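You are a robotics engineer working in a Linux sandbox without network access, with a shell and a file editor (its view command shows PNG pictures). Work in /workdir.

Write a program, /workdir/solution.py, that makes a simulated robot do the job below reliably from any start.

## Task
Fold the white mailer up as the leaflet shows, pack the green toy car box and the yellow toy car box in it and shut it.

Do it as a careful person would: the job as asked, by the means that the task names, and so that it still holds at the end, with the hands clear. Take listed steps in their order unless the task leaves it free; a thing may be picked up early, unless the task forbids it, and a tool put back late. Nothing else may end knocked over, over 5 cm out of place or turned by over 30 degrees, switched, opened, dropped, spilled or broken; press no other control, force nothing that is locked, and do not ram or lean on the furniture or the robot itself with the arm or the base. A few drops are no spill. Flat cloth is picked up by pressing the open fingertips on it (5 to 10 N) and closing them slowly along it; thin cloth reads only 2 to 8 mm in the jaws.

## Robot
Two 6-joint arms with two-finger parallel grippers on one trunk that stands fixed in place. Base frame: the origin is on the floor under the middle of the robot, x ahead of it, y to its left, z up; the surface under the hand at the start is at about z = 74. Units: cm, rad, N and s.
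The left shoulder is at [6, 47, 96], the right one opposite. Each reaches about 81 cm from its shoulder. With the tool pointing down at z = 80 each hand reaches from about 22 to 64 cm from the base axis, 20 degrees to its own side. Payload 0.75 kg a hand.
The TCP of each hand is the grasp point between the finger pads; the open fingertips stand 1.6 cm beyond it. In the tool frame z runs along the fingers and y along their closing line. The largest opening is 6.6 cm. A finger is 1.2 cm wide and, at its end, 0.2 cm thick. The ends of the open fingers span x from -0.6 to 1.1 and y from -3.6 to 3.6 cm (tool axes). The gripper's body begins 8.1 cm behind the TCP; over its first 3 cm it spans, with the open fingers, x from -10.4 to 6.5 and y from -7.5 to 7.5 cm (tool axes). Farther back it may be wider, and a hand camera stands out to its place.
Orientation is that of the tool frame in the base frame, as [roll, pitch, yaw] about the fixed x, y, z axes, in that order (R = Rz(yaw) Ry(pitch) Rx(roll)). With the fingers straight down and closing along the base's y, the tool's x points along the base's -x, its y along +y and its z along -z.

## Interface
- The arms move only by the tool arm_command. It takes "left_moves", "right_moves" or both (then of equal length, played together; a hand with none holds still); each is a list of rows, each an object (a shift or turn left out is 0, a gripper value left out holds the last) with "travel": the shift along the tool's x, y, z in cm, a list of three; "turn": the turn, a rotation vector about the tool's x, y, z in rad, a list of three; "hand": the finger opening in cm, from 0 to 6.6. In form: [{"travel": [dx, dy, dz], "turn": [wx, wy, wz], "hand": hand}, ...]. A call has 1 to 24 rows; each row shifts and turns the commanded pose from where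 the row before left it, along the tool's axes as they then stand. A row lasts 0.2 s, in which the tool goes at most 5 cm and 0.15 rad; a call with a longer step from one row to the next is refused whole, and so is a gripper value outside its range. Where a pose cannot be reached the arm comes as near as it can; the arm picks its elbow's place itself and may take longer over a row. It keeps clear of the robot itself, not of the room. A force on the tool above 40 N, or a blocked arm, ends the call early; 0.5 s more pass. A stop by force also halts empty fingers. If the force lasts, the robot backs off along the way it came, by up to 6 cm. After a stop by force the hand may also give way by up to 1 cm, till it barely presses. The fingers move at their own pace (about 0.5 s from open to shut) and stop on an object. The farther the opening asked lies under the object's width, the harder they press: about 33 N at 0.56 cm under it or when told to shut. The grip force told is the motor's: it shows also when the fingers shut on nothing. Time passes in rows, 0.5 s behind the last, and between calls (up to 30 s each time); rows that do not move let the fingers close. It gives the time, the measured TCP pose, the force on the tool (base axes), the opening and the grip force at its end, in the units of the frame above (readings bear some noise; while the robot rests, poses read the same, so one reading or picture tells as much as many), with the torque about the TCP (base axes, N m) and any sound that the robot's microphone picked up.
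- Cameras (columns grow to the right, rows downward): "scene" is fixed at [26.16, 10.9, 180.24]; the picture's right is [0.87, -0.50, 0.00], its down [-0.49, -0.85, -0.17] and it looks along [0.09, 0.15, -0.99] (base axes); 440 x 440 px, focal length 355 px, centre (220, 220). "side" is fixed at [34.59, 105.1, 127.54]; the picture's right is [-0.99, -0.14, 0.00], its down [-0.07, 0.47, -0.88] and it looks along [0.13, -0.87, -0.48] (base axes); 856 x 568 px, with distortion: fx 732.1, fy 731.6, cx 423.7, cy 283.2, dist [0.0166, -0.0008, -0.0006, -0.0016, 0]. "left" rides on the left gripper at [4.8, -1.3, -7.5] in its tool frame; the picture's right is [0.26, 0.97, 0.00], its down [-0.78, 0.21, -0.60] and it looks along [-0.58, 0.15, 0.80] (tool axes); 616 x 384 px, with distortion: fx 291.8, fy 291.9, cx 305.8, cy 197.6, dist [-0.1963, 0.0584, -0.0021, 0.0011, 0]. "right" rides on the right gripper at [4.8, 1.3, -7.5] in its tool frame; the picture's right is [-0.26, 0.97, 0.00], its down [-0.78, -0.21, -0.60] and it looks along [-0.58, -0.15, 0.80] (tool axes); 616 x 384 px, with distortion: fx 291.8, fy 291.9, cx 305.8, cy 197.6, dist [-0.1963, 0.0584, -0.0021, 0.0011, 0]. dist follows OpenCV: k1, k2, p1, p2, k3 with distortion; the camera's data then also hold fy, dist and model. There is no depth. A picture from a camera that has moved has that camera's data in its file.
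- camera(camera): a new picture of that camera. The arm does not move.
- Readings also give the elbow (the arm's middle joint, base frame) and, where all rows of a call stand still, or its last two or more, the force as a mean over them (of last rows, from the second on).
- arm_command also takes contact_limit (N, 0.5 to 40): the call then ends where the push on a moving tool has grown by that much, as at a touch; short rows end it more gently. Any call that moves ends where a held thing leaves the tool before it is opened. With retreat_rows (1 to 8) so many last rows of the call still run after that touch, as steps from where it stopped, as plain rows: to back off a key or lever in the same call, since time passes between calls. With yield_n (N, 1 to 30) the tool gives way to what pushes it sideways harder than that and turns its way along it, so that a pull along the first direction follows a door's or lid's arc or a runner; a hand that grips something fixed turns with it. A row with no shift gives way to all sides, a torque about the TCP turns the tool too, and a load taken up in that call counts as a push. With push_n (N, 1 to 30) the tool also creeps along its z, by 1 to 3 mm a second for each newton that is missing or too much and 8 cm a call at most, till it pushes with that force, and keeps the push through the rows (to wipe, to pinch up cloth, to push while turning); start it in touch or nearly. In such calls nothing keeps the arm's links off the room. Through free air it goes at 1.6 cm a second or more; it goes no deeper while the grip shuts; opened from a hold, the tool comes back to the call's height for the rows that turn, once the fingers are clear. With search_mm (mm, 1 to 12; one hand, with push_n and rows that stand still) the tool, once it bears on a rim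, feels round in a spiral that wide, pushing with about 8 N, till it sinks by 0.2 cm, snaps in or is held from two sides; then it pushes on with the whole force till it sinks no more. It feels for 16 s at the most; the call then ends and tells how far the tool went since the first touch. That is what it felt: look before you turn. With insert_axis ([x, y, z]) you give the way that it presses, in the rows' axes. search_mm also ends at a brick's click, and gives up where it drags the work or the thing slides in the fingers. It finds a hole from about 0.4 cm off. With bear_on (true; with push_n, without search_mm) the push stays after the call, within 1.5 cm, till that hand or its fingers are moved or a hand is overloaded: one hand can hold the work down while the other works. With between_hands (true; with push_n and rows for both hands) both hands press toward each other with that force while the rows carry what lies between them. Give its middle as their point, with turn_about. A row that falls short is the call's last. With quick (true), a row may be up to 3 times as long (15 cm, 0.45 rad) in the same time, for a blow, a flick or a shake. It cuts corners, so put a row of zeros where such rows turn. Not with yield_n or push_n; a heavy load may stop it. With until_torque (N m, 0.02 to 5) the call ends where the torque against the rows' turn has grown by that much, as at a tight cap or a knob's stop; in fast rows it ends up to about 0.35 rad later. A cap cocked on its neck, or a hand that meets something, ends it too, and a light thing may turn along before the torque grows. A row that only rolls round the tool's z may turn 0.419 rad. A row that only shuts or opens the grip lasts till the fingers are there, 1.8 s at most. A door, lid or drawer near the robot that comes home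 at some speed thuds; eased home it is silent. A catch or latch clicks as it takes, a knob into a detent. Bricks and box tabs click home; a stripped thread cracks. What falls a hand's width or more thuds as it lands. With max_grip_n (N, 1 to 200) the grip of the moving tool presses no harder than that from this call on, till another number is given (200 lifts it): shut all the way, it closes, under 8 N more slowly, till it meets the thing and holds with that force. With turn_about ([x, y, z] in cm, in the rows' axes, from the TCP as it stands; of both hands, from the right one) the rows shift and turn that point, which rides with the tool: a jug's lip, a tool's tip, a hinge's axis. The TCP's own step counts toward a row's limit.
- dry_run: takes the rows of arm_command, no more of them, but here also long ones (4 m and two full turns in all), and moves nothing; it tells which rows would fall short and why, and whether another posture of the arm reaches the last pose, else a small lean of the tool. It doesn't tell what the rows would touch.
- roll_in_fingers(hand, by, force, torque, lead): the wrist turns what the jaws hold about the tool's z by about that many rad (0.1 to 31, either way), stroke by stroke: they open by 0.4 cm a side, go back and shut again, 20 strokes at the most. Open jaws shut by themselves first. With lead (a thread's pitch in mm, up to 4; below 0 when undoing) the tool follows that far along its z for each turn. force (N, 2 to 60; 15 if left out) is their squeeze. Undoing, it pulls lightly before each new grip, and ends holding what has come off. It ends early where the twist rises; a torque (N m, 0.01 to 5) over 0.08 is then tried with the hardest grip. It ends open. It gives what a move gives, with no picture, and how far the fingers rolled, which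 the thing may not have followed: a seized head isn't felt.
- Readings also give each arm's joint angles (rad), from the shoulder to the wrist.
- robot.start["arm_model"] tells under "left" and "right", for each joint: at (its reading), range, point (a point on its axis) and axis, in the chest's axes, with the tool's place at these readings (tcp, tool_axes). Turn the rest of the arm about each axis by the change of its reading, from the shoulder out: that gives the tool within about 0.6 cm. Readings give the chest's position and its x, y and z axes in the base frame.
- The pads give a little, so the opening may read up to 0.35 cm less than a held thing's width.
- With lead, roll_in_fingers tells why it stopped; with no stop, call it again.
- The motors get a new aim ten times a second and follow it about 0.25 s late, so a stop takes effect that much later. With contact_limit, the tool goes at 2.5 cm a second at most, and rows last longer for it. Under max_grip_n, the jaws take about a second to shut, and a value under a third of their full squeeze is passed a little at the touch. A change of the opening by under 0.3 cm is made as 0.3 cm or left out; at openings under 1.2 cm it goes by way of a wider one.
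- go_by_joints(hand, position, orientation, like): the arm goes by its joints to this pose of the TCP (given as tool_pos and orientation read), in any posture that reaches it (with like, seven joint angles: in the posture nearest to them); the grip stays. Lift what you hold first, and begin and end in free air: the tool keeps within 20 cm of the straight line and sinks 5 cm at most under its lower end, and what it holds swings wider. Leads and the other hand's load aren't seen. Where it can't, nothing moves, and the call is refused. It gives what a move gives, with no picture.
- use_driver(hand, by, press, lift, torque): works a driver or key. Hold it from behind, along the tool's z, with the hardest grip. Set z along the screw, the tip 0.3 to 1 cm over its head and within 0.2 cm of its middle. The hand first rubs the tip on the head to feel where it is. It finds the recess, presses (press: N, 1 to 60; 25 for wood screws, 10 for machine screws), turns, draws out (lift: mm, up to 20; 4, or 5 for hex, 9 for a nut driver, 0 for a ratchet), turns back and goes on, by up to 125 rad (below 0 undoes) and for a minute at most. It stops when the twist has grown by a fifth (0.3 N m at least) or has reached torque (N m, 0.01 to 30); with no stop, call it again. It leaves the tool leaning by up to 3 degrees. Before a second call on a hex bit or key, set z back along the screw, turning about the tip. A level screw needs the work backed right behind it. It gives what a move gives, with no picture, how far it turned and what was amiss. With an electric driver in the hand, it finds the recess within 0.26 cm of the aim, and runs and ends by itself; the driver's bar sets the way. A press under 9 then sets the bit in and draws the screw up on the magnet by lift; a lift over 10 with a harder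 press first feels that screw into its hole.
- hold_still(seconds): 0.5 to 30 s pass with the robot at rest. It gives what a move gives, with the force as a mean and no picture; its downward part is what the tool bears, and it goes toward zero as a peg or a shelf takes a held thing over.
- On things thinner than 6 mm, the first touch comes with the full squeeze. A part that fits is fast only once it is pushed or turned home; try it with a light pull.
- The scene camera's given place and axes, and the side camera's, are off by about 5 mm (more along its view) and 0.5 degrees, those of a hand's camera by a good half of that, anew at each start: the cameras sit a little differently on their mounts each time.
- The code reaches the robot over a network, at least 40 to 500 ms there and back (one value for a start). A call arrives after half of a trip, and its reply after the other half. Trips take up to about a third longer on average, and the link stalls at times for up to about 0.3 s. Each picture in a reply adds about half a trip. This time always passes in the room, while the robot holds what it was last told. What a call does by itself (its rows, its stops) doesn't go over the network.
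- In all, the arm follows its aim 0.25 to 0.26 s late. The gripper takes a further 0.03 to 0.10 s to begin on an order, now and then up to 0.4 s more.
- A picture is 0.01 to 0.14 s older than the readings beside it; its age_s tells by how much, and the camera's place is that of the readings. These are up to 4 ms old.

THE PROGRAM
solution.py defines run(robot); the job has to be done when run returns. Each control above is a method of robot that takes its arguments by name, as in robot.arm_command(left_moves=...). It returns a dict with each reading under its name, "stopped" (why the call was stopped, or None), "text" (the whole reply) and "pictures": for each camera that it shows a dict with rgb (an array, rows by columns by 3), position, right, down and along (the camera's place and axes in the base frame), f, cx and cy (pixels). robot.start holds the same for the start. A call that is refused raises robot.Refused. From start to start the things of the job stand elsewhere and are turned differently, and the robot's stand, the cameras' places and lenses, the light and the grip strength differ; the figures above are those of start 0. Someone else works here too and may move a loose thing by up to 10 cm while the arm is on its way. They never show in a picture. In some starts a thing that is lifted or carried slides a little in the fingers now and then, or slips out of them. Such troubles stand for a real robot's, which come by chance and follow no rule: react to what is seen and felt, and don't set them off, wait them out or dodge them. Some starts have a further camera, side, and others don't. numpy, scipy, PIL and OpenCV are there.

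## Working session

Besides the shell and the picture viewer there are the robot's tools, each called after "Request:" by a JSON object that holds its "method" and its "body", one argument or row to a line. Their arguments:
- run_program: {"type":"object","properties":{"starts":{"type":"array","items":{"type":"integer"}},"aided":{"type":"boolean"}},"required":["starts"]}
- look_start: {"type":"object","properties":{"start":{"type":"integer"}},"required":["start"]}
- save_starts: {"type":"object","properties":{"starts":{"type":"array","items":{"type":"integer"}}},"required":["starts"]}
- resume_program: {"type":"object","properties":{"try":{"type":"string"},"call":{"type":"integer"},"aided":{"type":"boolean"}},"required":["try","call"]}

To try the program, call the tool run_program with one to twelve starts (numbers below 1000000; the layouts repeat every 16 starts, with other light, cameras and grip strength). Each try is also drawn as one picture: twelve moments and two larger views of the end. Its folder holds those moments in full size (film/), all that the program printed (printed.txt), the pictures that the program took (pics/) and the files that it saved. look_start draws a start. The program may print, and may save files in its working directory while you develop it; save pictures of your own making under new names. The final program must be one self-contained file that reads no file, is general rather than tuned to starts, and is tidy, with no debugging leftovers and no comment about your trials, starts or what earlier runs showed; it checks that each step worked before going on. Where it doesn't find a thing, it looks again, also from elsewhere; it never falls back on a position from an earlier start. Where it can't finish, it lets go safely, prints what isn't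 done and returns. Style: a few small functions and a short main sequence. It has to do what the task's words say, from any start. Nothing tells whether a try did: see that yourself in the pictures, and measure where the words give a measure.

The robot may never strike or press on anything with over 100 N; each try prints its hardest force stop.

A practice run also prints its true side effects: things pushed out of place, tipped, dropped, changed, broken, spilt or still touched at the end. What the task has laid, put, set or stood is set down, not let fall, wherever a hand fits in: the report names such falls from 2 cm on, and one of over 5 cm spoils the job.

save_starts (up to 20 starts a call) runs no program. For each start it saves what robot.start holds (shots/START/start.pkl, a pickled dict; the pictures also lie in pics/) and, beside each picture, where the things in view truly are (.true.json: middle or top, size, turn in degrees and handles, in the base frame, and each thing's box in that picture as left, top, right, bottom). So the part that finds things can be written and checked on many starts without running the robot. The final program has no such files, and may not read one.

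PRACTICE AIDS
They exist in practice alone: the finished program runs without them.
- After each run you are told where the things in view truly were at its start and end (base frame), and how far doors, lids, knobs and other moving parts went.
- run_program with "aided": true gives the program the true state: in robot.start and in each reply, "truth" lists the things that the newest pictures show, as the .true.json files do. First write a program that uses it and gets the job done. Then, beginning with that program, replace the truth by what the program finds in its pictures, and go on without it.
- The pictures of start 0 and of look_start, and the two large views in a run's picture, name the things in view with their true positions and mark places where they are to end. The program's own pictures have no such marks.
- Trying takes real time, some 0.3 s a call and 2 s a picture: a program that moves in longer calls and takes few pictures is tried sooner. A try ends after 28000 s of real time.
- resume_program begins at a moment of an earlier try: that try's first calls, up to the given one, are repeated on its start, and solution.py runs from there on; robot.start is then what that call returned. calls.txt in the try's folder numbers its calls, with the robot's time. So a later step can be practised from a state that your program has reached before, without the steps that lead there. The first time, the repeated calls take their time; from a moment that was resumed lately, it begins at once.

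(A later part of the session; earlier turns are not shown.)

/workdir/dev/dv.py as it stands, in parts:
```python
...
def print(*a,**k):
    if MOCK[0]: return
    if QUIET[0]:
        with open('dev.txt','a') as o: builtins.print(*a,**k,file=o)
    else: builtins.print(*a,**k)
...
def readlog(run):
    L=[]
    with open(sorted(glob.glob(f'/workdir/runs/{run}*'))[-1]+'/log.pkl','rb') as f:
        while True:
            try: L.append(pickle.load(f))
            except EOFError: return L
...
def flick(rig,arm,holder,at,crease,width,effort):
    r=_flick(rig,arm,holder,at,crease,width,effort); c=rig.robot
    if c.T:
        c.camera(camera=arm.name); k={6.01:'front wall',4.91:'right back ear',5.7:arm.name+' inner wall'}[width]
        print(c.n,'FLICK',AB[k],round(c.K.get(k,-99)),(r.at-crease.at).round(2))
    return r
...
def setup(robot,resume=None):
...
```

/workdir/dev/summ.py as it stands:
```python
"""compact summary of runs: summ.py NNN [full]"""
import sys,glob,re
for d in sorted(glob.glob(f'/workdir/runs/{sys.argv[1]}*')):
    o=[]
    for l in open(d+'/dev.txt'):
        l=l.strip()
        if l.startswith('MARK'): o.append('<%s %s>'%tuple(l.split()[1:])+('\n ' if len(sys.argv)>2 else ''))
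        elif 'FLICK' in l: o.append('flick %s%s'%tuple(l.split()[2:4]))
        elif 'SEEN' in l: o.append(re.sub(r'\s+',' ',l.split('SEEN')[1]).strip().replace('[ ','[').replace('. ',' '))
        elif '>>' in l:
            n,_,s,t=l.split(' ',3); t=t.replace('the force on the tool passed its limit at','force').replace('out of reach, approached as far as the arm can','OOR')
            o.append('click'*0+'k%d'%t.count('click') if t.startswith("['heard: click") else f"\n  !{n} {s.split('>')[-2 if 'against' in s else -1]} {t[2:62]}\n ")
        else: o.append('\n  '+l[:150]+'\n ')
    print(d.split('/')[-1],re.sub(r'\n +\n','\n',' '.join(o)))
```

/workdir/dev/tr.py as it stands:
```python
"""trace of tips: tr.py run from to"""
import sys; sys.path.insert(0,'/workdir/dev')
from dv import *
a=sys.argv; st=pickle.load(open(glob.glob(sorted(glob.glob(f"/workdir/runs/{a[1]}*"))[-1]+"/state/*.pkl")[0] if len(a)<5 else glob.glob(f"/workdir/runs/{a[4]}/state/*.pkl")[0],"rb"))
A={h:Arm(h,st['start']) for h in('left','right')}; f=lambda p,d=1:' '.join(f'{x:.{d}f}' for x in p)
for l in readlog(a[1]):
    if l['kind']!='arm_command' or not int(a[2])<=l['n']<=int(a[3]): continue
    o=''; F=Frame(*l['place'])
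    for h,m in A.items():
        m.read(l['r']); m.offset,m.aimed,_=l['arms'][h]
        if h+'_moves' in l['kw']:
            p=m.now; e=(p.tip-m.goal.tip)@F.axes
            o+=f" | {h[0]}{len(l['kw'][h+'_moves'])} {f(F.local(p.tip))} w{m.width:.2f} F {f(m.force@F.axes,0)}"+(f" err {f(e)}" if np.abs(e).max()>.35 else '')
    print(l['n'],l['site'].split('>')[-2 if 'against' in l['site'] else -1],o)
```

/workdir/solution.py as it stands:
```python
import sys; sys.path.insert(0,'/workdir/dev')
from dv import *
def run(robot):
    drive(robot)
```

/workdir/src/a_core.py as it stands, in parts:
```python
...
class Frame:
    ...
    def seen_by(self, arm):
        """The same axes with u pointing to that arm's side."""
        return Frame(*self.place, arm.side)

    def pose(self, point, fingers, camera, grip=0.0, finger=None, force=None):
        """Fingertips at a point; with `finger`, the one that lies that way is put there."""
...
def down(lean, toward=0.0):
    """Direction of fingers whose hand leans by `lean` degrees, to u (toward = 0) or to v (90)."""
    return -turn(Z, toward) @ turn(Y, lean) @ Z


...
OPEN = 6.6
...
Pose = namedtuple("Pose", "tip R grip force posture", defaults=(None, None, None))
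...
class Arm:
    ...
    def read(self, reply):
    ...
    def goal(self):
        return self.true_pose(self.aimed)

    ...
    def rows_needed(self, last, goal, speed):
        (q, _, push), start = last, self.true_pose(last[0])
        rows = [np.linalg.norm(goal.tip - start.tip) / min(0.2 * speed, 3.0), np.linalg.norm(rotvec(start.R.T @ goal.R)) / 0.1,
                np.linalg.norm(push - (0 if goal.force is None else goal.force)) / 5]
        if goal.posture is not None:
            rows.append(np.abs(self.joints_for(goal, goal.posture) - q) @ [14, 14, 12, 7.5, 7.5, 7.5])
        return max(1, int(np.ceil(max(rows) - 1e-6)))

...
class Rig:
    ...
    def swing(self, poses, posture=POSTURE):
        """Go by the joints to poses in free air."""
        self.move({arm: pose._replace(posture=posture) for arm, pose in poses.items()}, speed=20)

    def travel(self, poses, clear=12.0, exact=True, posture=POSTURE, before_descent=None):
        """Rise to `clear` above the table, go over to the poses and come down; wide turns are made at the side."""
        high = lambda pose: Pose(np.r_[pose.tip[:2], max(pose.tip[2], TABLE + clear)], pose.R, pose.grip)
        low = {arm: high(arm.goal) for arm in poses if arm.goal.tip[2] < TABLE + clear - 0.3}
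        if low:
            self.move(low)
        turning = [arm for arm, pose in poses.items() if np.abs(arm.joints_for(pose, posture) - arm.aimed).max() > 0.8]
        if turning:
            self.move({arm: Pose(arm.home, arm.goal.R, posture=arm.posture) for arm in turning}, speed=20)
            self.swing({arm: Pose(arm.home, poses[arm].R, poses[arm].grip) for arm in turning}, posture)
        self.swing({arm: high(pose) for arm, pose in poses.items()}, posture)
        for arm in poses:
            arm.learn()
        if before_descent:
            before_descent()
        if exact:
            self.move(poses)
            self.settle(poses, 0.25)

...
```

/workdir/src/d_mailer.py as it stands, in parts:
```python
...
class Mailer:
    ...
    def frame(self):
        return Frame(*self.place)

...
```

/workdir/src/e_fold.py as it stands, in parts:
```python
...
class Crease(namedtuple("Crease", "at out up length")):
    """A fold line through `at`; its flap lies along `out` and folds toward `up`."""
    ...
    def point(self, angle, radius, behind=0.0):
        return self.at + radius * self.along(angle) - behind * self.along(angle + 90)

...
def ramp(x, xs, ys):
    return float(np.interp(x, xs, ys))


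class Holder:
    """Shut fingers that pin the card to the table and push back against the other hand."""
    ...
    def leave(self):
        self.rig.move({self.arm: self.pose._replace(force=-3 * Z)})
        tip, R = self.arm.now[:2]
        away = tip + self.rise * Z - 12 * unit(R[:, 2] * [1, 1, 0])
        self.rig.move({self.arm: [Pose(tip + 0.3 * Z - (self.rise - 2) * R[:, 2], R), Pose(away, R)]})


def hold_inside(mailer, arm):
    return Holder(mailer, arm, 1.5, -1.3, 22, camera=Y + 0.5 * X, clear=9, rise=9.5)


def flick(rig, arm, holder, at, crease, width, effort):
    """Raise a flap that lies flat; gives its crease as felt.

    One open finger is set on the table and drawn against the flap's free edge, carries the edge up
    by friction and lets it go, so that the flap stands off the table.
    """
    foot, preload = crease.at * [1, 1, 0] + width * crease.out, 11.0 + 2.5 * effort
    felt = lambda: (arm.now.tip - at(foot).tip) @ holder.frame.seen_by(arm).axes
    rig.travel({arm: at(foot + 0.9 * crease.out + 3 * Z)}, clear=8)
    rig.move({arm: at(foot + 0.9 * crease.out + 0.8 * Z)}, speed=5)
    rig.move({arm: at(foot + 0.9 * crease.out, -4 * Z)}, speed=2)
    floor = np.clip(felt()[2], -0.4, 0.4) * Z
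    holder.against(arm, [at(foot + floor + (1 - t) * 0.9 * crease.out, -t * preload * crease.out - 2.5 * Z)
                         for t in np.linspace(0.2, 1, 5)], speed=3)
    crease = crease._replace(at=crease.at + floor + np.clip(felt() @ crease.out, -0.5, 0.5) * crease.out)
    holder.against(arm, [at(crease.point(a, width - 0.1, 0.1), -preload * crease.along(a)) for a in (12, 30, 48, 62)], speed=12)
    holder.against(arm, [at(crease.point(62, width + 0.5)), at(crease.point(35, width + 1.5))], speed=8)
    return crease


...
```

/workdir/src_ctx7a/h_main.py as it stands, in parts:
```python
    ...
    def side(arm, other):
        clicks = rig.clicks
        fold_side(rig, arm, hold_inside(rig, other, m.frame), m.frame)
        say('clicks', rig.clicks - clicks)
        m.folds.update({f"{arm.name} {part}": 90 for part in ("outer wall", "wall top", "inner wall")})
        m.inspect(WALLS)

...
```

Request:
{"method": "run_program", "body": {
  "starts": [0,14,3,7],
  "aided": true
}}

```text
start 0: the program ran to its end; ended at 1113 s after 471 calls; force stops 0; side effects: none; picture: runs/044_start0/film.png
truly, at the start (base frame, cm): white mailer middle [40.4, 23.9, 74.1], turned -54.0 degrees; green toy car box middle [39.7, 47.3, 74.9], turned 12.0 degrees; white mailer inside top [40.7, 24.2, 74.3], turned -54.0 degrees; yellow toy car box middle [40.3, -9.4, 74.9], turned 19.0 degrees; white mailer right front ear middle [40.1, 10.3, 74.1], turned to -0.0 degrees (shut 90.0, open 0.0); white mailer left inner wall middle [29.3, 38.9, 74.1], turned to 0.0 degrees (shut 90.0, open 0.0); white mailer left wall top middle [31.3, 36.2, 74.1], turned to 0.0 degrees (shut 90.0, open 0.0); white mailer front wall middle [33.6, 18.9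, 74.1], turned to 0.0 degrees (shut 90.0, open 0.0); white mailer left back ear middle [40.6, 37.6, 74.1], turned to 0.0 degrees (shut 90.0, open 0.0); white mailer left outer wall middle [33.3, 33.5, 74.1], turned to -0.0 degrees (shut 90.0, open 0.0); white mailer left lid wing middle [48.0, 41.9, 74.1], turned to 0.0 degrees (shut 90.0, open 0.0); white mailer right outer wall middle [47.4, 14.4, 74.1], turned to -0.0 degrees (shut 90.0, open 0.0); white mailer right wall top middle [49.4, 11.6, 74.1], turned to 0.0 degrees (shut 90.0, open 0.0); white mailer right inner wall middle [51.4, 9.0, 74.1], turned to 0.0 degrees (shut 90.0, open 0.0); white mailer left front ear middle [27.2, 27.8, 74.1], turned to -0.0 degrees (shut 90.0, open 0.0); white mailer back wall middle [47.2, 29.0, 74.1], turned to -0.0 degrees (shut 90.0, open 0.0)
truly, at the end (base frame, cm): white mailer middle [27.4, 13.5, 79.4], turned -105.0 degrees; green toy car box middle [39.7, 47.3, 74.9], turned 12.0 degrees; white mailer inside top [27.6, 13.5, 79.1], turned -105.0 degrees; yellow toy car box middle [50.9, -25.2, 74.9], turned -10.0 degrees; white mailer left front ear middle [32.0, 21.2, 83.6], turned to 87.9 degrees (shut 90.0, open 0.0); white mailer left wall top middle [35.6, 24.3, 80.5], turned to 33.2 degrees (shut 90.0, open 0.0); white mailer left inner wall middle [36.1, 21.3, 80.8], turned to 74.0 degrees (shut 90.0, open 0.0); white mailer left outer wall middle [32.5, 23.2, 79.9], turned to 52.5 degrees (shut 90.0, open 0.0); white mailer front wall middle [28.9, 13.1, 85.8], turned to 80.4 degrees (shut 90.0, open 0.0); white mailer left back ear middle [33.6, 20.9, 76.5], turned to 84.6 degrees (shut 90.0, open 0.0); white mailer left lid wing middle [42.1, 19.8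, 74.2], turned to 1.1 degrees (shut 90.0, open 0.0); white mailer right inner wall middle [22.7, -4.5, 79.5], turned to 1.3 degrees (shut 90.0, open 0.0); basket hoop middle [33.5, -38.5, 74.8], turned -90.0 degrees; white mailer right wall top middle [23.4, -1.2, 79.5], turned to 1.3 degrees (shut 90.0, open 0.0); white mailer back wall middle [31.4, 12.4, 74.2], turned to 77.6 degrees (shut 90.0, open 0.0); press plunger middle [48.5, -40.7, 78.7], turned -90.0 degrees
truly, parts that move: white mailer right front ear turns from 90 (shut) to 0 (open) degrees: -0 at the start, -73.8 to 172 on the way, 95.2 at the end; white mailer left inner wall turns from 90 (shut) to 0 (open) degrees: 0 at the start, 0 to 121.1 on the way, 74 at the end; white mailer left wall top turns from 90 (shut) to 0 (open) degrees: 0 at the start, -0.2 to 60.5 on the way, 33.2 at the end; white mailer front wall turns from 90 (shut) to 0 (open) degrees: 0 at the start, 0 to 160.4 on the way, 80.4 at the end; white mailer left back ear turns from 90 (shut) to 0 (open) degrees: 0 at the start, -21.9 to 171.5 on the way, 84.6 at the end; white mailer left outer wall turns from 90 (shut) to 0 (open) degrees: -0 at the start, -0.1 to 90.6 on the way, 52.5 at the end; white mailer left lid wing turns from 90 (shut) to 0 (open) degrees: 0 at the start, 0 to 1.5 on the way, 1.1 at the end; white mailer right outer wall turns from 90 (shut) to 0 (open) degrees: -0 at the start, -0.1 to 3.2 on the way, 1 at the end
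FAILED rside no success in 4 attempts

start 14: the program ran to its end; ended at 1017 s after 451 calls; force stops 3, the hardest at 44 N; side effects: none; picture: runs/044_start14/film.png
truly, at the start (base frame, cm): white mailer middle [32.3, 14.4, 74.1], turned -96.0 degrees; green toy car box middle [49.6, 42.4, 74.9], turned -28.0 degrees; white mailer inside top [32.7, 14.4, 74.3], turned -96.0 degrees; yellow toy car box middle [38.9, -11.4, 74.9], turned 20.0 degrees; white mailer right inner wall middle [30.2, -4.1, 74.1], turned to 0.0 degrees (shut 90.0, open 0.0); white mailer right wall top middle [30.6, -0.8, 74.1], turned to 0.0 degrees (shut 90.0, open 0.0); white mailer right back ear middle [39.3, 2.7, 74.1], turned to 0.0 degrees (shut 90.0, open 0.0); white mailer right outer wall middle [31.0, 2.6, 74.1], turned to -0.0 degrees (shut 90.0, open 0.0); white mailer right lid wing middle [47.8, 2.7, 74.1], turned to 0.0 degrees (shut 90.0, open 0.0); white mailer right front ear middle [22.8, 4.6, 74.1], turned to -0.0 degrees (shut 90.0, open 0.0); white mailer back wall middle [40.7, 13.5, 74.1], turned to -0.0 degrees (shut 90.0, open 0.0); white mailer lid middle [48.9, 12.6, 74.1], turned to -0.0 degrees (shut 90.0, open 0.0); white mailer front wall middle [23.9, 15.4, 74.1], turned to 0.0 degrees (shut 90.0, open 0.0); white mailer left inner wall middle [34.4, 32.9, 74.1], turned to 0.0 degrees (shut 90.0, open 0.0); white mailer left wall top middle [34.0, 29.6, 74.1], turned to 0.0 degrees (shut 90.0, open 0.0); white mailer left back ear middle [41.8, 24.3, 74.1], turned to 0.0 degrees (shut 90.0, open 0.0)
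truly, at the end (base frame, cm): white mailer middle [26.9, 6.5, 79.4], turned -112.0 degrees; green toy car box middle [49.6, 42.4, 74.9], turned -28.0 degrees; white mailer inside top [27.1, 6.4, 79.0], turned -112.0 degrees; yellow toy car box middle [51.4, -24.9, 74.9], turned -10.0 degrees; white mailer left wall top middle [36.2, 16.3, 80.7], turned to 31.3 degrees (shut 90.0, open 0.0); white mailer left front ear middle [32.2, 13.6, 83.7], turned to 87.8 degrees (shut 90.0, open 0.0); white mailer left outer wall middle [33.0, 15.6, 80.0], turned to 52.5 degrees (shut 90.0, open 0.0); white mailer left inner wall middle [36.6, 13.3, 81.1], turned to 72.4 degrees (shut 90.0, open 0.0); white mailer right lid wing middle [35.0, -7.5, 74.2], turned to 0.4 degrees (shut 90.0, open 0.0); white mailer right inner wall middle [20.2, -10.9, 79.5], turned to 1.3 degrees (shut 90.0, open 0.0); white mailer left back ear middle [34.2, 13.0, 76.5], turned to 83.5 degrees (shut 90.0, open 0.0); white mailer right wall top middle [21.3, -7.7, 79.4], turned to 1.2 degrees (shut 90.0, open 0.0); basket hoop middle [33.5, -38.5, 74.8], turned -90.0 degrees; white mailer right outer wall middle [22.5, -4.5, 79.4], turned to 0.9 degrees (shut 90.0, open 0.0); white mailer right back ear middle [27.8, -2.9, 76.5], turned to 93.0 degrees (shut 90.0, open 0.0); white mailer front wall middle [28.1, 6.0, 85.9], turned to 78.8 degrees (shut 90.0, open 0.0)
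truly, parts that move: white mailer right inner wall turns from 90 (shut) to 0 (open) degrees: 0 at the start, -0.1 to 1.4 on the way, 1.3 at the end; white mailer right wall top turns from 90 (shut) to 0 (open) degrees: 0 at the start, 0 to 1.4 on the way, 1.2 at the end; white mailer right back ear turns from 90 (shut) to 0 (open) degrees: 0 at the start, -46.5 to 172 on the way, 93 at the end; white mailer right outer wall turns from 90 (shut) to 0 (open) degrees: -0 at the start, -0.7 to 3.2 on the way, 0.9 at the end; white mailer right lid wing turns from 90 (shut) to 0 (open) degrees: 0 at the start, 0 to 0.4 on the way, 0.4 at the end; white mailer right front ear turns from 90 (shut) to 0 (open) degrees: -0 at the start, -72.8 to 172 on the way, 93.7 at the end; white mailer back wall turns from 90 (shut) to 0 (open) degrees: -0 at the start, -0 to 87.5 on the way, 74.7 at the end; white mailer lid turns from 90 (shut) to 0 (open) degrees: -0 at the start, -0.5 to 2 on the way, -0 at the end
FAILED lside no success in 4 attempts

start 3: the program ran to its end; ended at 1027 s after 486 calls; force stops 2, the hardest at 44 N; side effects: none; picture: runs/044_start3/film.png
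truly, at the start (base frame, cm): white mailer middle [33.5, 20.8, 74.1], turned -52.0 degrees; green toy car box middle [32.5, 44.2, 74.9], turned -14.0 degrees; white mailer inside top [33.8, 21.0, 74.3], turned -52.0 degrees; yellow toy car box middle [51.0, -6.8, 74.9], turned -24.0 degrees; white mailer right front ear middle [33.5, 7.1, 74.1], turned to -0.0 degrees (shut 90.0, open 0.0); white mailer front wall middle [26.8, 15.6, 74.1], turned to 0.0 degrees (shut 90.0, open 0.0); white mailer right outer wall middle [40.7, 11.3, 74.1], turned to -0.0 degrees (shut 90.0, open 0.0); white mailer right wall top middle [42.8, 8.7, 74.1], turned to 0.0 degrees (shut 90.0, open 0.0); white mailer right inner wall middle [44.8, 6.0, 74.1], turned to 0.0 degrees (shut 90.0, open 0.0); white mailer left front ear middle [20.3, 24.3, 74.1], turned to -0.0 degrees (shut 90.0, open 0.0); white mailer right back ear middle [46.7, 17.2, 74.1], turned to 0.0 degrees (shut 90.0, open 0.0); white mailer left lid wing middle [40.7, 38.9, 74.1], turned to 0.0 degrees (shut 90.0, open 0.0); white mailer left back ear middle [33.4, 34.5, 74.1], turned to 0.0 degrees (shut 90.0, open 0.0); white mailer back wall middle [40.2, 25.9, 74.1], turned to -0.0 degrees (shut 90.0, open 0.0); white mailer left inner wall middle [22.1, 35.5, 74.1], turned to 0.0 degrees (shut 90.0, open 0.0); white mailer left outer wall middle [26.2, 30.2, 74.1], turned to -0.0 degrees (shut 90.0, open 0.0)
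truly, at the end (base frame, cm): white mailer middle [27.4, 5.3, 79.3], turned -102.0 degrees; green toy car box middle [32.5, 44.2, 74.9], turned -14.0 degrees; white mailer inside top [27.7, 5.2, 79.0], turned -102.0 degrees; yellow toy car box middle [50.6, -24.9, 74.9], turned -9.0 degrees; white mailer left wall top middle [34.9, 16.6, 80.9], turned to 17.5 degrees (shut 90.0, open 0.0); white mailer left front ear middle [31.2, 13.3, 84.0], turned to 87.4 degrees (shut 90.0, open 0.0); white mailer left inner wall middle [36.6, 14.1, 81.6], turned to 66.3 degrees (shut 90.0, open 0.0); white mailer right inner wall middle [23.8, -12.9, 79.4], turned to -0.1 degrees (shut 90.0, open 0.0); white mailer right front ear middle [27.7, -3.4, 84.0], turned to 90.3 degrees (shut 90.0, open 0.0); white mailer left outer wall middle [31.9, 15.3, 80.1], turned to 53.5 degrees (shut 90.0, open 0.0); white mailer right wall top middle [24.4, -9.7, 79.3], turned to 0.2 degrees (shut 90.0, open 0.0); white mailer right outer wall middle [25.0, -6.4, 79.3], turned to 0.6 degrees (shut 90.0, open 0.0); white mailer right lid wing middle [38.2, -7.1, 74.2], turned to 1.4 degrees (shut 90.0, open 0.0); white mailer right back ear middle [30.2, -3.8, 76.5], turned to 92.5 degrees (shut 90.0, open 0.0); white mailer left back ear middle [33.7, 13.1, 76.5], turned to 79.7 degrees (shut 90.0, open 0.0); basket hoop middle [33.5, -38.5, 74.8], turned -90.0 degrees
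truly, parts that move: white mailer right front ear turns from 90 (shut) to 0 (open) degrees: -0 at the start, -74.7 to 172 on the way, 90.3 at the end; white mailer front wall turns from 90 (shut) to 0 (open) degrees: 0 at the start, 0 to 160.2 on the way, 74.9 at the end; white mailer right outer wall turns from 90 (shut) to 0 (open) degrees: -0 at the start, -0 to 0.9 on the way, 0.6 at the end; white mailer right wall top turns from 90 (shut) to 0 (open) degrees: 0 at the start, 0 to 0.4 on the way, 0.2 at the end; white mailer right inner wall turns from 90 (shut) to 0 (open) degrees: 0 at the start, -0.1 to 0 on the way, -0.1 at the end; white mailer left front ear turns from 90 (shut) to 0 (open) degrees: -0 at the start, -74.7 to 171.9 on the way, 87.4 at the end; white mailer right back ear turns from 90 (shut) to 0 (open) degrees: 0 at the start, -48.7 to 172 on the way, 92.5 at the end; white mailer left lid wing turns from 90 (shut) to 0 (open) degrees: 0 at the start, 0 to 7.8 on the way, 7.8 at the end
FAILED lside no success in 4 attempts

start 7: the program ran to its end; ended at 1291 s after 537 calls; force stops 0; side effects: none; picture: runs/044_start7/film.png
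truly, at the start (base frame, cm): white mailer middle [36.8, 15.8, 74.1], turned -125.0 degrees; green toy car box middle [31.9, 47.9, 74.9], turned 26.0 degrees; white mailer inside top [37.1, 15.6, 74.3], turned -125.0 degrees; yellow toy car box middle [46.4, -10.4, 74.9], turned -20.0 degrees; white mailer right inner wall middle [26.2, 0.5, 74.1], turned to 0.0 degrees (shut 90.0, open 0.0); white mailer right wall top middle [28.1, 3.2, 74.1], turned to 0.0 degrees (shut 90.0, open 0.0); white mailer right outer wall middle [30.0, 6.0, 74.1], turned to -0.0 degrees (shut 90.0, open 0.0); white mailer right back ear middle [37.4, 2.1, 74.1], turned to 0.0 degrees (shut 90.0, open 0.0); white mailer right front ear middle [23.8, 11.6, 74.1], turned to -0.0 degrees (shut 90.0, open 0.0); white mailer left front ear middle [36.2, 29.5, 74.1], turned to -0.0 degrees (shut 90.0, open 0.0); white mailer left inner wall middle [47.4, 31.1, 74.1], turned to 0.0 degrees (shut 90.0, open 0.0); white mailer left wall top middle [45.5, 28.4, 74.1], turned to 0.0 degrees (shut 90.0, open 0.0); white mailer right lid wing middle [44.9, -1.9, 74.1], turned to 0.0 degrees (shut 90.0, open 0.0); white mailer left outer wall middle [43.6, 25.6, 74.1], turned to -0.0 degrees (shut 90.0, open 0.0); white mailer back wall middle [43.7, 11.0, 74.1], turned to -0.0 degrees (shut 90.0, open 0.0); white mailer front wall middle [29.9, 20.6, 74.1], turned to 0.0 degrees (shut 90.0, open 0.0)
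truly, at the end (base frame, cm): white mailer middle [35.6, 19.0, 79.5], turned -102.0 degrees; green toy car box middle [31.9, 47.9, 74.9], turned 26.0 degrees; white mailer inside top [35.8, 19.0, 79.1], turned -102.0 degrees; yellow toy car box middle [49.8, -26.1, 74.9], turned -11.0 degrees; white mailer left front ear middle [39.8, 26.9, 83.4], turned to 87.3 degrees (shut 90.0, open 0.0); white mailer front wall middle [37.3, 18.6, 85.7], turned to 82.6 degrees (shut 90.0, open 0.0); white mailer left outer wall middle [40.2, 29.0, 79.9], turned to 51.7 degrees (shut 90.0, open 0.0); white mailer left wall top middle [43.2, 30.2, 80.4], turned to 42.1 degrees (shut 90.0, open 0.0); white mailer left inner wall middle [43.9, 27.2, 80.7], turned to 65.8 degrees (shut 90.0, open 0.0); white mailer left back ear middle [41.3, 26.7, 76.5], turned to 84.5 degrees (shut 90.0, open 0.0); white mailer right front ear middle [36.2, 10.5, 83.4], turned to 96.3 degrees (shut 90.0, open 0.0); white mailer back wall middle [39.6, 18.1, 74.2], turned to 78.8 degrees (shut 90.0, open 0.0); white mailer left lid wing middle [49.8, 26.0, 74.4], turned to 6.5 degrees (shut 90.0, open 0.0); basket hoop middle [33.5, -38.5, 74.8], turned -90.0 degrees; white mailer right inner wall middle [31.8, 0.8, 79.5], turned to 1.3 degrees (shut 90.0, open 0.0); white mailer right back ear middle [37.6, 10.0, 76.5], turned to 93.5 degrees (shut 90.0, open 0.0)
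truly, parts that move: white mailer right inner wall turns from 90 (shut) to 0 (open) degrees: 0 at the start, -0.1 to 1.6 on the way, 1.3 at the end; white mailer right wall top turns from 90 (shut) to 0 (open) degrees: 0 at the start, 0 to 2 on the way, 1.2 at the end; white mailer right outer wall turns from 90 (shut) to 0 (open) degrees: -0 at the start, -0.5 to 4.3 on the way, 0.9 at the end; white mailer right back ear turns from 90 (shut) to 0 (open) degrees: 0 at the start, -46.5 to 172 on the way, 93.5 at the end; white mailer right front ear turns from 90 (shut) to 0 (open) degrees: -0 at the start, -69.1 to 172 on the way, 96.3 at the end; white mailer left front ear turns from 90 (shut) to 0 (open) degrees: -0 at the start, -69.1 to 172 on the way, 87.3 at the end; white mailer left inner wall turns from 90 (shut) to 0 (open) degrees: 0 at the start, 0 to 113.2 on the way, 65.8 at the end; white mailer left wall top turns from 90 (shut) to 0 (open) degrees: 0 at the start, 0 to 75.2 on the way, 42.1 at the end
FAILED lside no success in 4 attempts
```

```bash
cd /workdir; python3 dev/summ.py 044 | cut -c1-900 | awk 'BEGIN{n=0} /^044/{n=0} {if(n++<7) print}'
```

```text
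044_start0 <survey1 21> <parkg 33> <parky 52> <fetch 88> <survey2 126> flick fw0 [37.8 4 -88 ] flick fw14 [38.1 3.8 -88 ] lfe-37+33 fw87 rfe-37+28 <front 192> flick rbe25 [38.8 3.5 -87 ] lbe-9+9 bw81 rbe-4 <back 252> [39.1 3.3 -87 ] bw66 rbe93 fw80 rfe96 <rears 286> [39.2 3.5 -87 ] lbe93 bw70 lfe94 fw68 <lears 322> [39.4 3.5 -88 ] bw81 fw87 <walls 359> flick liw20 
  !386 roll_side:226 stopped in row 15 (left hand): the held thing left the tool;
  fold the left side wall up and lock it: the side wall does not stay down
  395 BACKOFF latch_side:245
  [27.4 13.5 -105 ] [11.5 0.1 -33.4] lbe85+13 bw78+6 low52+38 lwt33+57 liw74+16 lfe88+6 fw80+20 <lside 407> 
  fold the right side wall up and lock it: the left arm cannot reach [54. 16. 93.]
  411 BACKOFF take_lid:17
044_start14 <survey1 21> <parkg 26> <parky 46> <fetch 69> <survey2 107> flick fw3 [37.7 5 -89 ] flick fw19 [38.4 4.7 -86 ] lfe-37+33 fw86 rfe-37 <front 171> flick rbe20 [39.1 4.4 -86 ] lbe-7+7 bw80 rbe-7+7 <back 229> [39.2 4.2 -86 ] bw66 fw80 rbe94 rfe94 <rears 262> [39.4 4.3 -87 ] lbe91 lfe93 fw76 <lears 299> [40.1 4.1 -93 ] bw76 fw87 <walls 335> flick liw19 
  fold the left side wall up and lock it: the side wall does not stay down
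  370 BACKOFF latch_side:245
  [28.1 7.8 -117 ] [5.6 -1.7 -4.7] liw73-49 lwt31-25 lbe84 low52+19 lfe88+7 bw-180+254 fw79+5 l180-180 
  fold the left side wall up and lock it: the lid is not between the jaws
  393 BACKOFF take_lid:21
  [28.1 7.8 -117 ] [4.9 -2 -0.6] liw73-49 lwt31-25 low52+21 bw-180+254 fw153-71 
044_start3 <survey1 21> <parkg 24> 
  move the yellow toy car box out of the way: the yellow toy car box was not picked up
  30 BACKOFF pick_car:87
  <parky 54> 
  !75 drag_blank:175 stopped in row 4 (left hand): force 44 N (the readings are f
  <fetch 91> <survey2 129> flick fw1 [37.5 4.1 -87 ] flick fw13 [38 3.8 -86 ] rfe-36+26 fw83 lfe-36+32 <front 193> [37.2 4.8 -90 ] flick rbe23 [37.6 4.4 -91 ] lbe-7+7 bw78 rbe-8+8 <back 265> [37.6 4.4 -91 ] bw61 rbe93 rfe91 fw80 <rears 298> [38.2 4.3 -95 ] lwg6-6 lbe80 bw69 fw73 lfe90 <lears 332> [38.4 5.2 -90 ] [38.5 5.3 -90 ] bw78 fw84 <walls 381> flick liw7 
  !405 roll_side:226 stopped in row 10 (left hand): force 41 N (the readings are 
044_start7 <survey1 21> <parkg 24> <parky 44> <fetch 92> <survey2 130> flick fw0 [36.9 4.9 -91 ] [1 0.5 0.6] flick fw0 [37.3 4.7 -89 ] [1 0.6 0.2] flick fw10 [38.1 4.5 -86 ] [0.9 0.5 0.6] lfe-34 fw84 rfe-34 <front 225> [35.6 4.6 -85 ] [1 0.5 0.1] [36.5 4.1 -90 ] [0.9 0.6 0.6] flick rbe20 [36.8 3.8 -90 ] [1 0.6 0.1] lbe-10+10 bw81 rbe-9+9 <back 314> [37.1 3.6 -90 ] [0.9 0.6 0.2] fw79 bw65 rbe94 rfe97 <rears 348> [37.5 3.5 -93 ] [0.9 0.6 0.7] lfe94 lbe84 fw71 bw71 lwg4 <lears 382> [37.5 3.6 -93 ] [0.9 0.7 0.4] fw85 bw80 <walls 415> flick liw13 
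  !440 leave:43 stopped in row 4 (left hand): the held thing left the tool; 
  !443 roll_side:226 stopped in row 15 (left hand): the held thing left the tool;
  fold the left side wall up and lock it: the side wall does not stay down
  452 BACKOFF latch_side:245
  [35.5 19.1 -102 ] [5.5 -4.7 66.7] liw66+6 lwt42-24 lfe87+6 low52-6 fw81 bw78+5 
  fold the left side wall up and lock it: the lid is not between the jaws
```

```bash
cd /workdir; python3 dev/tr.py 044_start14 350 373; grep -h FLICK runs/044_*/dev.txt | cut -c1-50 | head -24 | paste - - -
```

```text
350 flick:65  | l5 -18.0 -0.5 0.9 w6.60 F -17 -6 9 | r5 1.4 -1.3 0.5 w0.00 F 11 -1 25
351 flick:68  | l4 -15.8 -0.5 5.7 w6.60 F -11 -3 6 err -0.7 -0.0 -0.2 | r4 1.5 -1.3 0.5 w0.00 F 10 -4 21
352 flick:69  | l6 -18.0 -0.5 5.2 w6.60 F 3 5 -2 | r6 1.5 -1.3 0.5 w0.00 F 4 -2 26
354 raise_side:194  | l5 -18.7 -0.8 1.3 w6.60 F 0 0 2
355 raise_side:198  | l15 -7.9 -0.4 8.8 w6.60 F -7 -4 1 | r15 1.5 -1.3 0.5 w0.00 F 5 -2 24
356 raise_side:199  | l11 -16.9 -0.5 14.3 w6.60 F -0 -0 -4 | r11 1.5 -1.3 0.5 w0.00 F 2 -1 22
357 roll_side:218  | l7 -23.2 -2.5 1.6 w0.00 F -1 -3 3
358 roll_side:221  | l19 -9.4 -2.3 6.3 w5.36 F -4 -5 3 | r19 1.5 -1.3 0.5 w0.00 F 4 -2 23
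359 roll_side:222  | l8 -6.9 -2.1 3.8 w4.21 F -5 -4 3 | r8 1.5 -1.3 0.5 w0.00 F 2 -1 23
360 leave:43  | r4 1.3 -1.2 0.6 w0.00 F 5 -3 5
361 leave:46  | r7 13.2 -1.4 10.2 w0.00 F -6 5 -1
362 roll_side:226  | l15 -8.0 -0.5 1.4 w1.90 F 6 4 -3
363 roll_side:227  | l1 -8.4 -0.5 1.4 w0.86 F 5 4 -3
364 roll_side:228  | l1 -8.4 -0.5 1.4 w0.83 F 5 5 -3
365 latch_side:236  | l1 -8.4 -0.5 1.4 w0.83 F 6 4 -4
366 latch_side:237  | l7 -8.2 -0.5 1.3 w0.83 F -10 -7 28 err 0.2 0.1 0.8
367 latch_side:238  | l4 -8.1 -0.4 1.3 w0.83 F 3 2 2 err 0.3 0.2 0.6
368 latch_side:240  | l1 -8.0 -0.4 1.3 w2.83 F 4 3 0 err 0.3 0.2 0.6
369 latch_side:242  | l5 -7.8 -1.8 7.9 w2.78 F -0 -0 -4
370 latch_side:243  | l2 -7.9 -1.8 7.3 w0.83 F 2 2 2
371   | l1 -7.9 -1.9 7.3 w2.86 F -1 -1 1
372   | l7 -8.1 -3.8 17.1 w1.95 F 1 -0 -4
373   | r1 13.3 -1.5 10.2 w2.00 F -2 2 -2
145 FLICK fw 0 [ 0.   -0.2  -0.01]	177 FLICK fw 14 [ 0.   -0.21  0.02]	210 FLICK rbe 25 [0.03 0.   0.06]
377 FLICK liw 20 [0.05 0.   0.14]	125 FLICK fw 3 [ 0.   -0.14 -0.02]	156 FLICK fw 19 [ 0.   -0.07 -0.01]
188 FLICK rbe 20 [-0.01  0.    0.19]	353 FLICK liw 19 [-0.07  0.    0.18]	147 FLICK fw 1 [ 0.   -0.16  0.22]
178 FLICK fw 13 [ 0.   -0.14  0.22]	224 FLICK rbe 23 [0.04 0.   0.1 ]	396 FLICK liw 7 [0.07 0.   0.07]
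148 FLICK fw 0 [ 0.   -0.14  0.17]	179 FLICK fw 0 [ 0.   -0.1   0.16]	210 FLICK fw 10 [ 0.   -0.14  0.13]
273 FLICK rbe 20 [0.07 0.   0.12]	433 FLICK liw 13 [0.16 0.   0.1 ]	
```

```bash
cd /workdir; cat runs/037_*/solution.py | head -60; diff <(sed -n '/^def roll_side/,$p' src_ctx6a/e_fold.py) <(sed -n '/^def roll_side/,$p' src_ctx7a/e_fold.py) | head; grep -v "^ *\[" runs/037_*/printed.txt | head -30 | cut -c1-120
```

```text
import sys; sys.path.insert(0,'/workdir/dev')
from dv import *
def run(robot):
    b=Dev(robot,('034','sideright')); L,R=b.arms
    F=b.mem['F']=Frame(39.2,5.0,-89)
    b.mem['folds']=fo(fw=88,bw=88,low=90,lwt=90,liw=90,rfe=90,rbe=90,lfe=90,lbe=90,skip='lfe rfe lbe rbe')
    holder=Holder.__new__(Holder); holder.rig=b; holder.arm=L
    holder.pose=F.seen_by(L).pose([1.5,-1.3,CARD+.05],down(22),Y+.5*X,force=-22*Z)
    roll_side(b,R,holder,F)
    b.truth('scene','side'); b.mark('tray')
14,16d13
<     def st(tag):
<         rig.show(arm,tag); f=rig.reply.get(arm.name+'_gripper_force'); T=rig.truth(arm.name,quiet=True); print('   ',[T[k]['now'] for k in[arm.name+x for x in(' outer wall',' wall top',' inner wall')]+['front wall','back wall','lid'] if k in T],f)
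< 
23c20
<     st('125')
---
>     rig.show(arm, '125')
25c22
<     st('left')
261 125 r tip [ 7.14 -2.3   3.8 ] F [ 4. -3.  3.] w 4.21
264 left r tip [ 7.16 -2.24  3.78] F [ 5. -3.  4.] w 4.21
266 low r tip [ 6.84 -1.02  1.08] F [ 5. -4.  3.] w 3.98
268 >> ['stopped in row 5 (right hand): the held thing left the tool; the commanded pose is now the measured one']
269 1.3 r tip [ 8.44 -1.57  1.28] F [ 6. -5.  4.] w 1.17
272 hard r tip [ 8.77 -1.77  1.3 ] F [-7.  4. -2.] w 0.83
274 shut r tip [ 8.61 -1.81  1.3 ] F [-7.  4. -1.] w 0.83
276 drag r tip [ 8.58 -1.85  1.16] F [ 9. -4. 26.] w 0.83
283 open r tip [ 8.29 -2.93  7.57] F [ 4. -2. -0.] w 0.26
285 >> ['heard: click, click']
285 press r tip [ 8.34 -2.9   6.65] F [-4.  4. 23.] w 0.26
288 press r tip [ 8.26 -2.94  6.65] F [-2.  3. 20.] w 0.26
291 end r tip [17.53 -3.64 10.04] F [-6.  4. -3.] w 0.0
294  T [40.2, 5.0, 74.1] -89.0  lbe:90 lfe:90 liw:99 llw:1 low:90 lwt:80 rbe:90 rfe:90 riw:93 row:90 rwt:86
MARK tray call 295
```

```bash
cd /workdir; python3 dev/tr.py 044_start0 383 395 | grep -v leave; python3 dev/tr.py 044_start7 438 452 | grep -v leave;  python3 dev/tr.py 044_start3 400 415 | grep -v leave; sed -n '/low\|pinch/,$p' runs/033_*/printed.txt | head -24 | cut -c1-110
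```

```text
383 roll_side:222  | l8 -7.1 -2.1 3.7 w4.27 F -8 -3 6 | r8 1.9 -1.4 0.4 w0.00 F 2 -0 26 err 0.4 -0.1 0.1
386 roll_side:226  | l15 -8.2 -1.1 1.1 w1.32 F -2 -2 0 err 0.2 -0.5 -0.1
387 roll_side:226  | l2 -8.3 -0.9 1.0 w1.32 F -5 -5 3
388 roll_side:227  | l1 -8.7 -0.8 1.0 w0.84 F 5 3 -3
389 roll_side:228  | l1 -8.7 -0.8 1.0 w0.84 F 5 3 -3
390 latch_side:236  | l1 -8.7 -0.8 1.0 w0.84 F 5 3 -4
391 latch_side:237  | l7 -8.8 -0.8 0.9 w0.86 F -7 -4 26 err -0.0 -0.2 0.4
392 latch_side:238  | l4 -8.7 -0.8 0.9 w0.86 F 5 2 2
393 latch_side:240  | l1 -8.9 -0.8 0.9 w2.76 F 2 1 -0
394 latch_side:242  | l5 -8.7 -1.9 7.5 w2.78 F 1 0 -4
395 latch_side:243  | l2 -8.9 -2.1 6.9 w0.82 F 2 2 1 err -0.4 -0.2 -0.4
438 roll_side:221  | l19 -9.5 -1.9 6.2 w5.36 F -4 -3 3 err 0.3 0.5 0.2 | r19 1.7 -1.4 0.6 w0.00 F 11 -6 27
439 roll_side:222  | l8 -7.1 -1.8 3.8 w4.45 F -3 -2 4 err -0.0 0.6 0.2 | r8 1.7 -1.4 0.6 w0.00 F 9 -5 30
443 roll_side:226  | l15 -8.7 -0.3 1.5 w1.33 F -2 -3 0 err -0.3 0.3 0.4
444 roll_side:226  | l2 -8.7 -0.6 1.0 w1.33 F -4 -3 3
445 roll_side:227  | l1 -8.7 -0.9 0.9 w0.84 F 5 4 -2
446 roll_side:228  | l1 -8.7 -1.0 0.9 w0.84 F 5 4 -3 err -0.2 -0.4 -0.3
447 latch_side:236  | l1 -8.7 -1.0 0.9 w0.87 F 4 3 -3 err -0.2 -0.4 -0.3
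448 latch_side:237  | l7 -8.7 -1.1 0.7 w0.95 F -7 -6 27 err -0.0 -0.5 0.2
449 latch_side:238  | l4 -8.7 -1.1 0.7 w0.87 F 5 2 0 err -0.0 -0.5 0.0
450 latch_side:240  | l1 -8.9 -1.1 0.7 w2.77 F 4 1 -0 err -0.2 -0.5 -0.0
451 latch_side:242  | l5 -8.8 -2.1 7.3 w2.81 F 0 -0 -5 err -0.2 -0.2 -0.5
452 latch_side:243  | l2 -8.8 -2.3 6.9 w0.95 F 0 1 1 err -0.2 -0.4 -0.4
400 roll_side:218  | l7 -23.6 -2.4 1.6 w0.00 F -0 -3 3
401 roll_side:221  | l19 -10.2 -2.2 6.1 w5.33 F -8 -7 4 err -0.4 0.2 0.1 | r19 1.5 -1.4 0.6 w0.00 F 1 1 24
402 roll_side:222  | l8 -6.7 -1.5 5.0 w4.43 F -9 -6 18 err 0.3 0.9 1.4 | r8 1.5 -1.4 0.6 w0.00 F 1 -2 24
405 roll_side:226  | l15 -4.8 0.4 5.4 w4.07 F 3 2 3 err 3.5 1.0 4.2
406 roll_side:226  | l18 -5.2 0.6 5.5 w2.95 F 6 1 26 err 3.2 1.2 4.3
407 roll_side:227  | l1 -5.6 0.6 5.4 w2.34 F -1 -1 27 err 2.9 1.2 4.2
408 roll_side:228  | l1 -6.0 0.6 5.1 w1.69 F 2 -1 24 err 2.5 1.2 3.9
409   | l1 -7.6 -0.2 2.7 w3.67 F 2 0 2 err 0.9 0.4 1.5
410   | l8 -8.3 -2.3 12.5 w3.67 F 1 -0 -4
411   | r1 13.5 -1.6 10.2 w2.02 F 1 0 1
412   | r7 16.0 -1.9 19.3 w2.02 F 0 -1 -3 err -0.1 -0.2 -0.4
413 inspect:59  | l17 -21.5 -3.0 13.8 w3.67 F 4 5 -1 | r17 22.2 -2.9 13.5 w2.02 F -5 5 -2 err -0.1 -0.3 -0.5
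414 inspect:59  | l24 -21.9 -3.2 13.6 w6.59 F -2 -5 -0 | r24 22.3 -2.9 13.6 w6.59 F 3 -3 -0 err 0.0 -0.3 -0.4
415 inspect:59  | l5 -21.5 -2.8 14.0 w6.59 F -0 -3 0 | r5 22.3 -2.8 13.6 w6.59 F 4 -4 -1 err 0.0 -0.2 -0.4
MARK pinched call 228
230 8 l tip [-8.36 -1.85  1.55] F [ 1.  2. 16.] w 0.94
    [89.8, 74.0, 106.2, 89.5, 89.5] 11.4
233 16 l tip [-8.38 -1.96  1.26] F [ 4.  5. 15.] w 0.94
    [89.7, 76.5, 103.7, 89.5, 89.5] 11.8
236 24 l tip [-8.38 -2.19  0.77] F [ 8.  7. 16.] w 0.96
    [89.7, 79.1, 101.3, 89.5, 89.4] 12.1
238 >> ['heard: click, click']
239 tilt l tip [-8.54 -2.19  0.56] F [-5. -1. 11.] w 1.2
    [90.4, 80.2, 100.2, 90.0, 90.0] 8.6
241 open l tip [-8.85 -2.16  0.61] F [-5. -2. 11.] w 1.95
    [89.6, 80.0, 100.1, 89.5, 89.5] 0.2
243 open l tip [-7.13 -2.24  1.19] F [ 7.  4. -5.] w 3.95
    [89.6, 78.7, 100.5, 89.5, 89.5] 0.1
```

```bash
cd /workdir; python3 - <<'E'
p='src/a_core.py'; s=open(p).read()
s=s.replace("np.linalg.norm(goal.tip - start.tip) / min(0.2 * speed, 3.0)","np.linalg.norm(goal.tip - start.tip) / (0.2 * speed)")
s=s.replace("np.linalg.norm(push - (0 if goal.force is None else goal.force)) / 5]","np.linalg.norm(push - (0 if goal.force is None else goal.force)) / max(5, speed - 10)]")
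s=s.replace("for arm, pose in poses.items()}, speed=20)","for arm, pose in poses.items()})").replace("for arm in turning}, speed=20)","for arm in turning})")
open(p,'w').write(s)
p='src/e_fold.py'; s=open(p).read()
s=s.replace("for a in (12, 30, 48, 62)], speed=12)","for a in (28, 60)], speed=20)").replace("at(crease.point(62, width + 0.5))","at(crease.point(60, width + 0.5))")
open(p,'w').write(s)
E
grep -n "speed=20" src/*.py | cut -c1-100
python3 - <<'E'
import sys; sys.path.insert(0,'/workdir/dev')
from dv import *
for r,a,b in(('044_start14',362,370),('044_start0',387,395),('044_start7',444,452)):
    print([(l['r']['left_width'],l['r']['left_gripper_force']) for l in readlog(r) if a<=l['n']<=b and 'left_width' in l['r']])
E
cat > solution.py <<'E'
import sys; sys.path.insert(0,'/workdir/dev')
from dv import *
import dv
def run(robot):
    b,m=setup(robot,('044_start7','survey2')); L,R=b.arms
    arm=R; side=m.frame.seen_by(arm)
    holder=Holder(m,L,-0.5,4,42)
    at = lambda point, force=None, a=0: side.pose(point, down(ramp(a, [30, 120], [9, 24]), -90), X, OPEN, -Y, force)
    for e in(-1.2,0,1):
        dv.flick(b,arm,holder,at,Crease(np.array([4, -5.4, 0.14]), -Y, Z, 17),6.01,e)
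        if b.robot.K['front wall']>5: break
    holder.leave()
    for arm,other in((L,R),(R,L)):
        b.travel({other:Pose(other.home,other.goal.R),arm:Pose(arm.home,arm.goal.R)})
        holder=hold_inside(m,other); side=m.frame.seen_by(arm)
        at = lambda point, force=None, a=0: side.pose(point, down(ramp(a, [30, 120], [12, 24])), -Y, OPEN, X, force)
        dv.flick(b,arm,holder,at,Crease(np.array([15.61, -0.5, 0.14]), X, Z, 10), 5.7,-1.2 if arm is L else 0)
        holder.leave()
E
grep -n "MARK" runs/044_start7/dev.txt | tr '\n' ' '
```

```text
src/e_fold.py:68:    holder.against(arm, [at(crease.point(a, width - 0.1, 0.1), -preload * crease.al
[(1.9, 15.2), (0.86, 24.8), (0.83, 23.6), (0.83, 24.1), (0.83, 24.1), (0.83, 23.2), (2.83, 0.5), (2.78, 1.4), (0.83, 20.3)]
[(1.32, 1.7), (0.84, 20.5), (0.84, 19.9), (0.84, 19.4), (0.86, 20.3), (0.86, 20.1), (2.76, 0.2), (2.78, 0.5), (0.82, 25.4)]
[(1.33, 1.7), (0.84, 26.1), (0.84, 26.1), (0.87, 9.2), (0.95, 8.3), (0.87, 7.0), (2.77, 0.0), (2.81, 0.8), (0.95, 13.1)]
1:MARK survey1 21 2:MARK parkg 24 3:MARK parky 44 4:MARK fetch 92 5:MARK survey2 130 12:MARK front 225 17:MARK back 314 19:MARK rears 348 21:MARK lears 382 23:MARK walls 415 
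```

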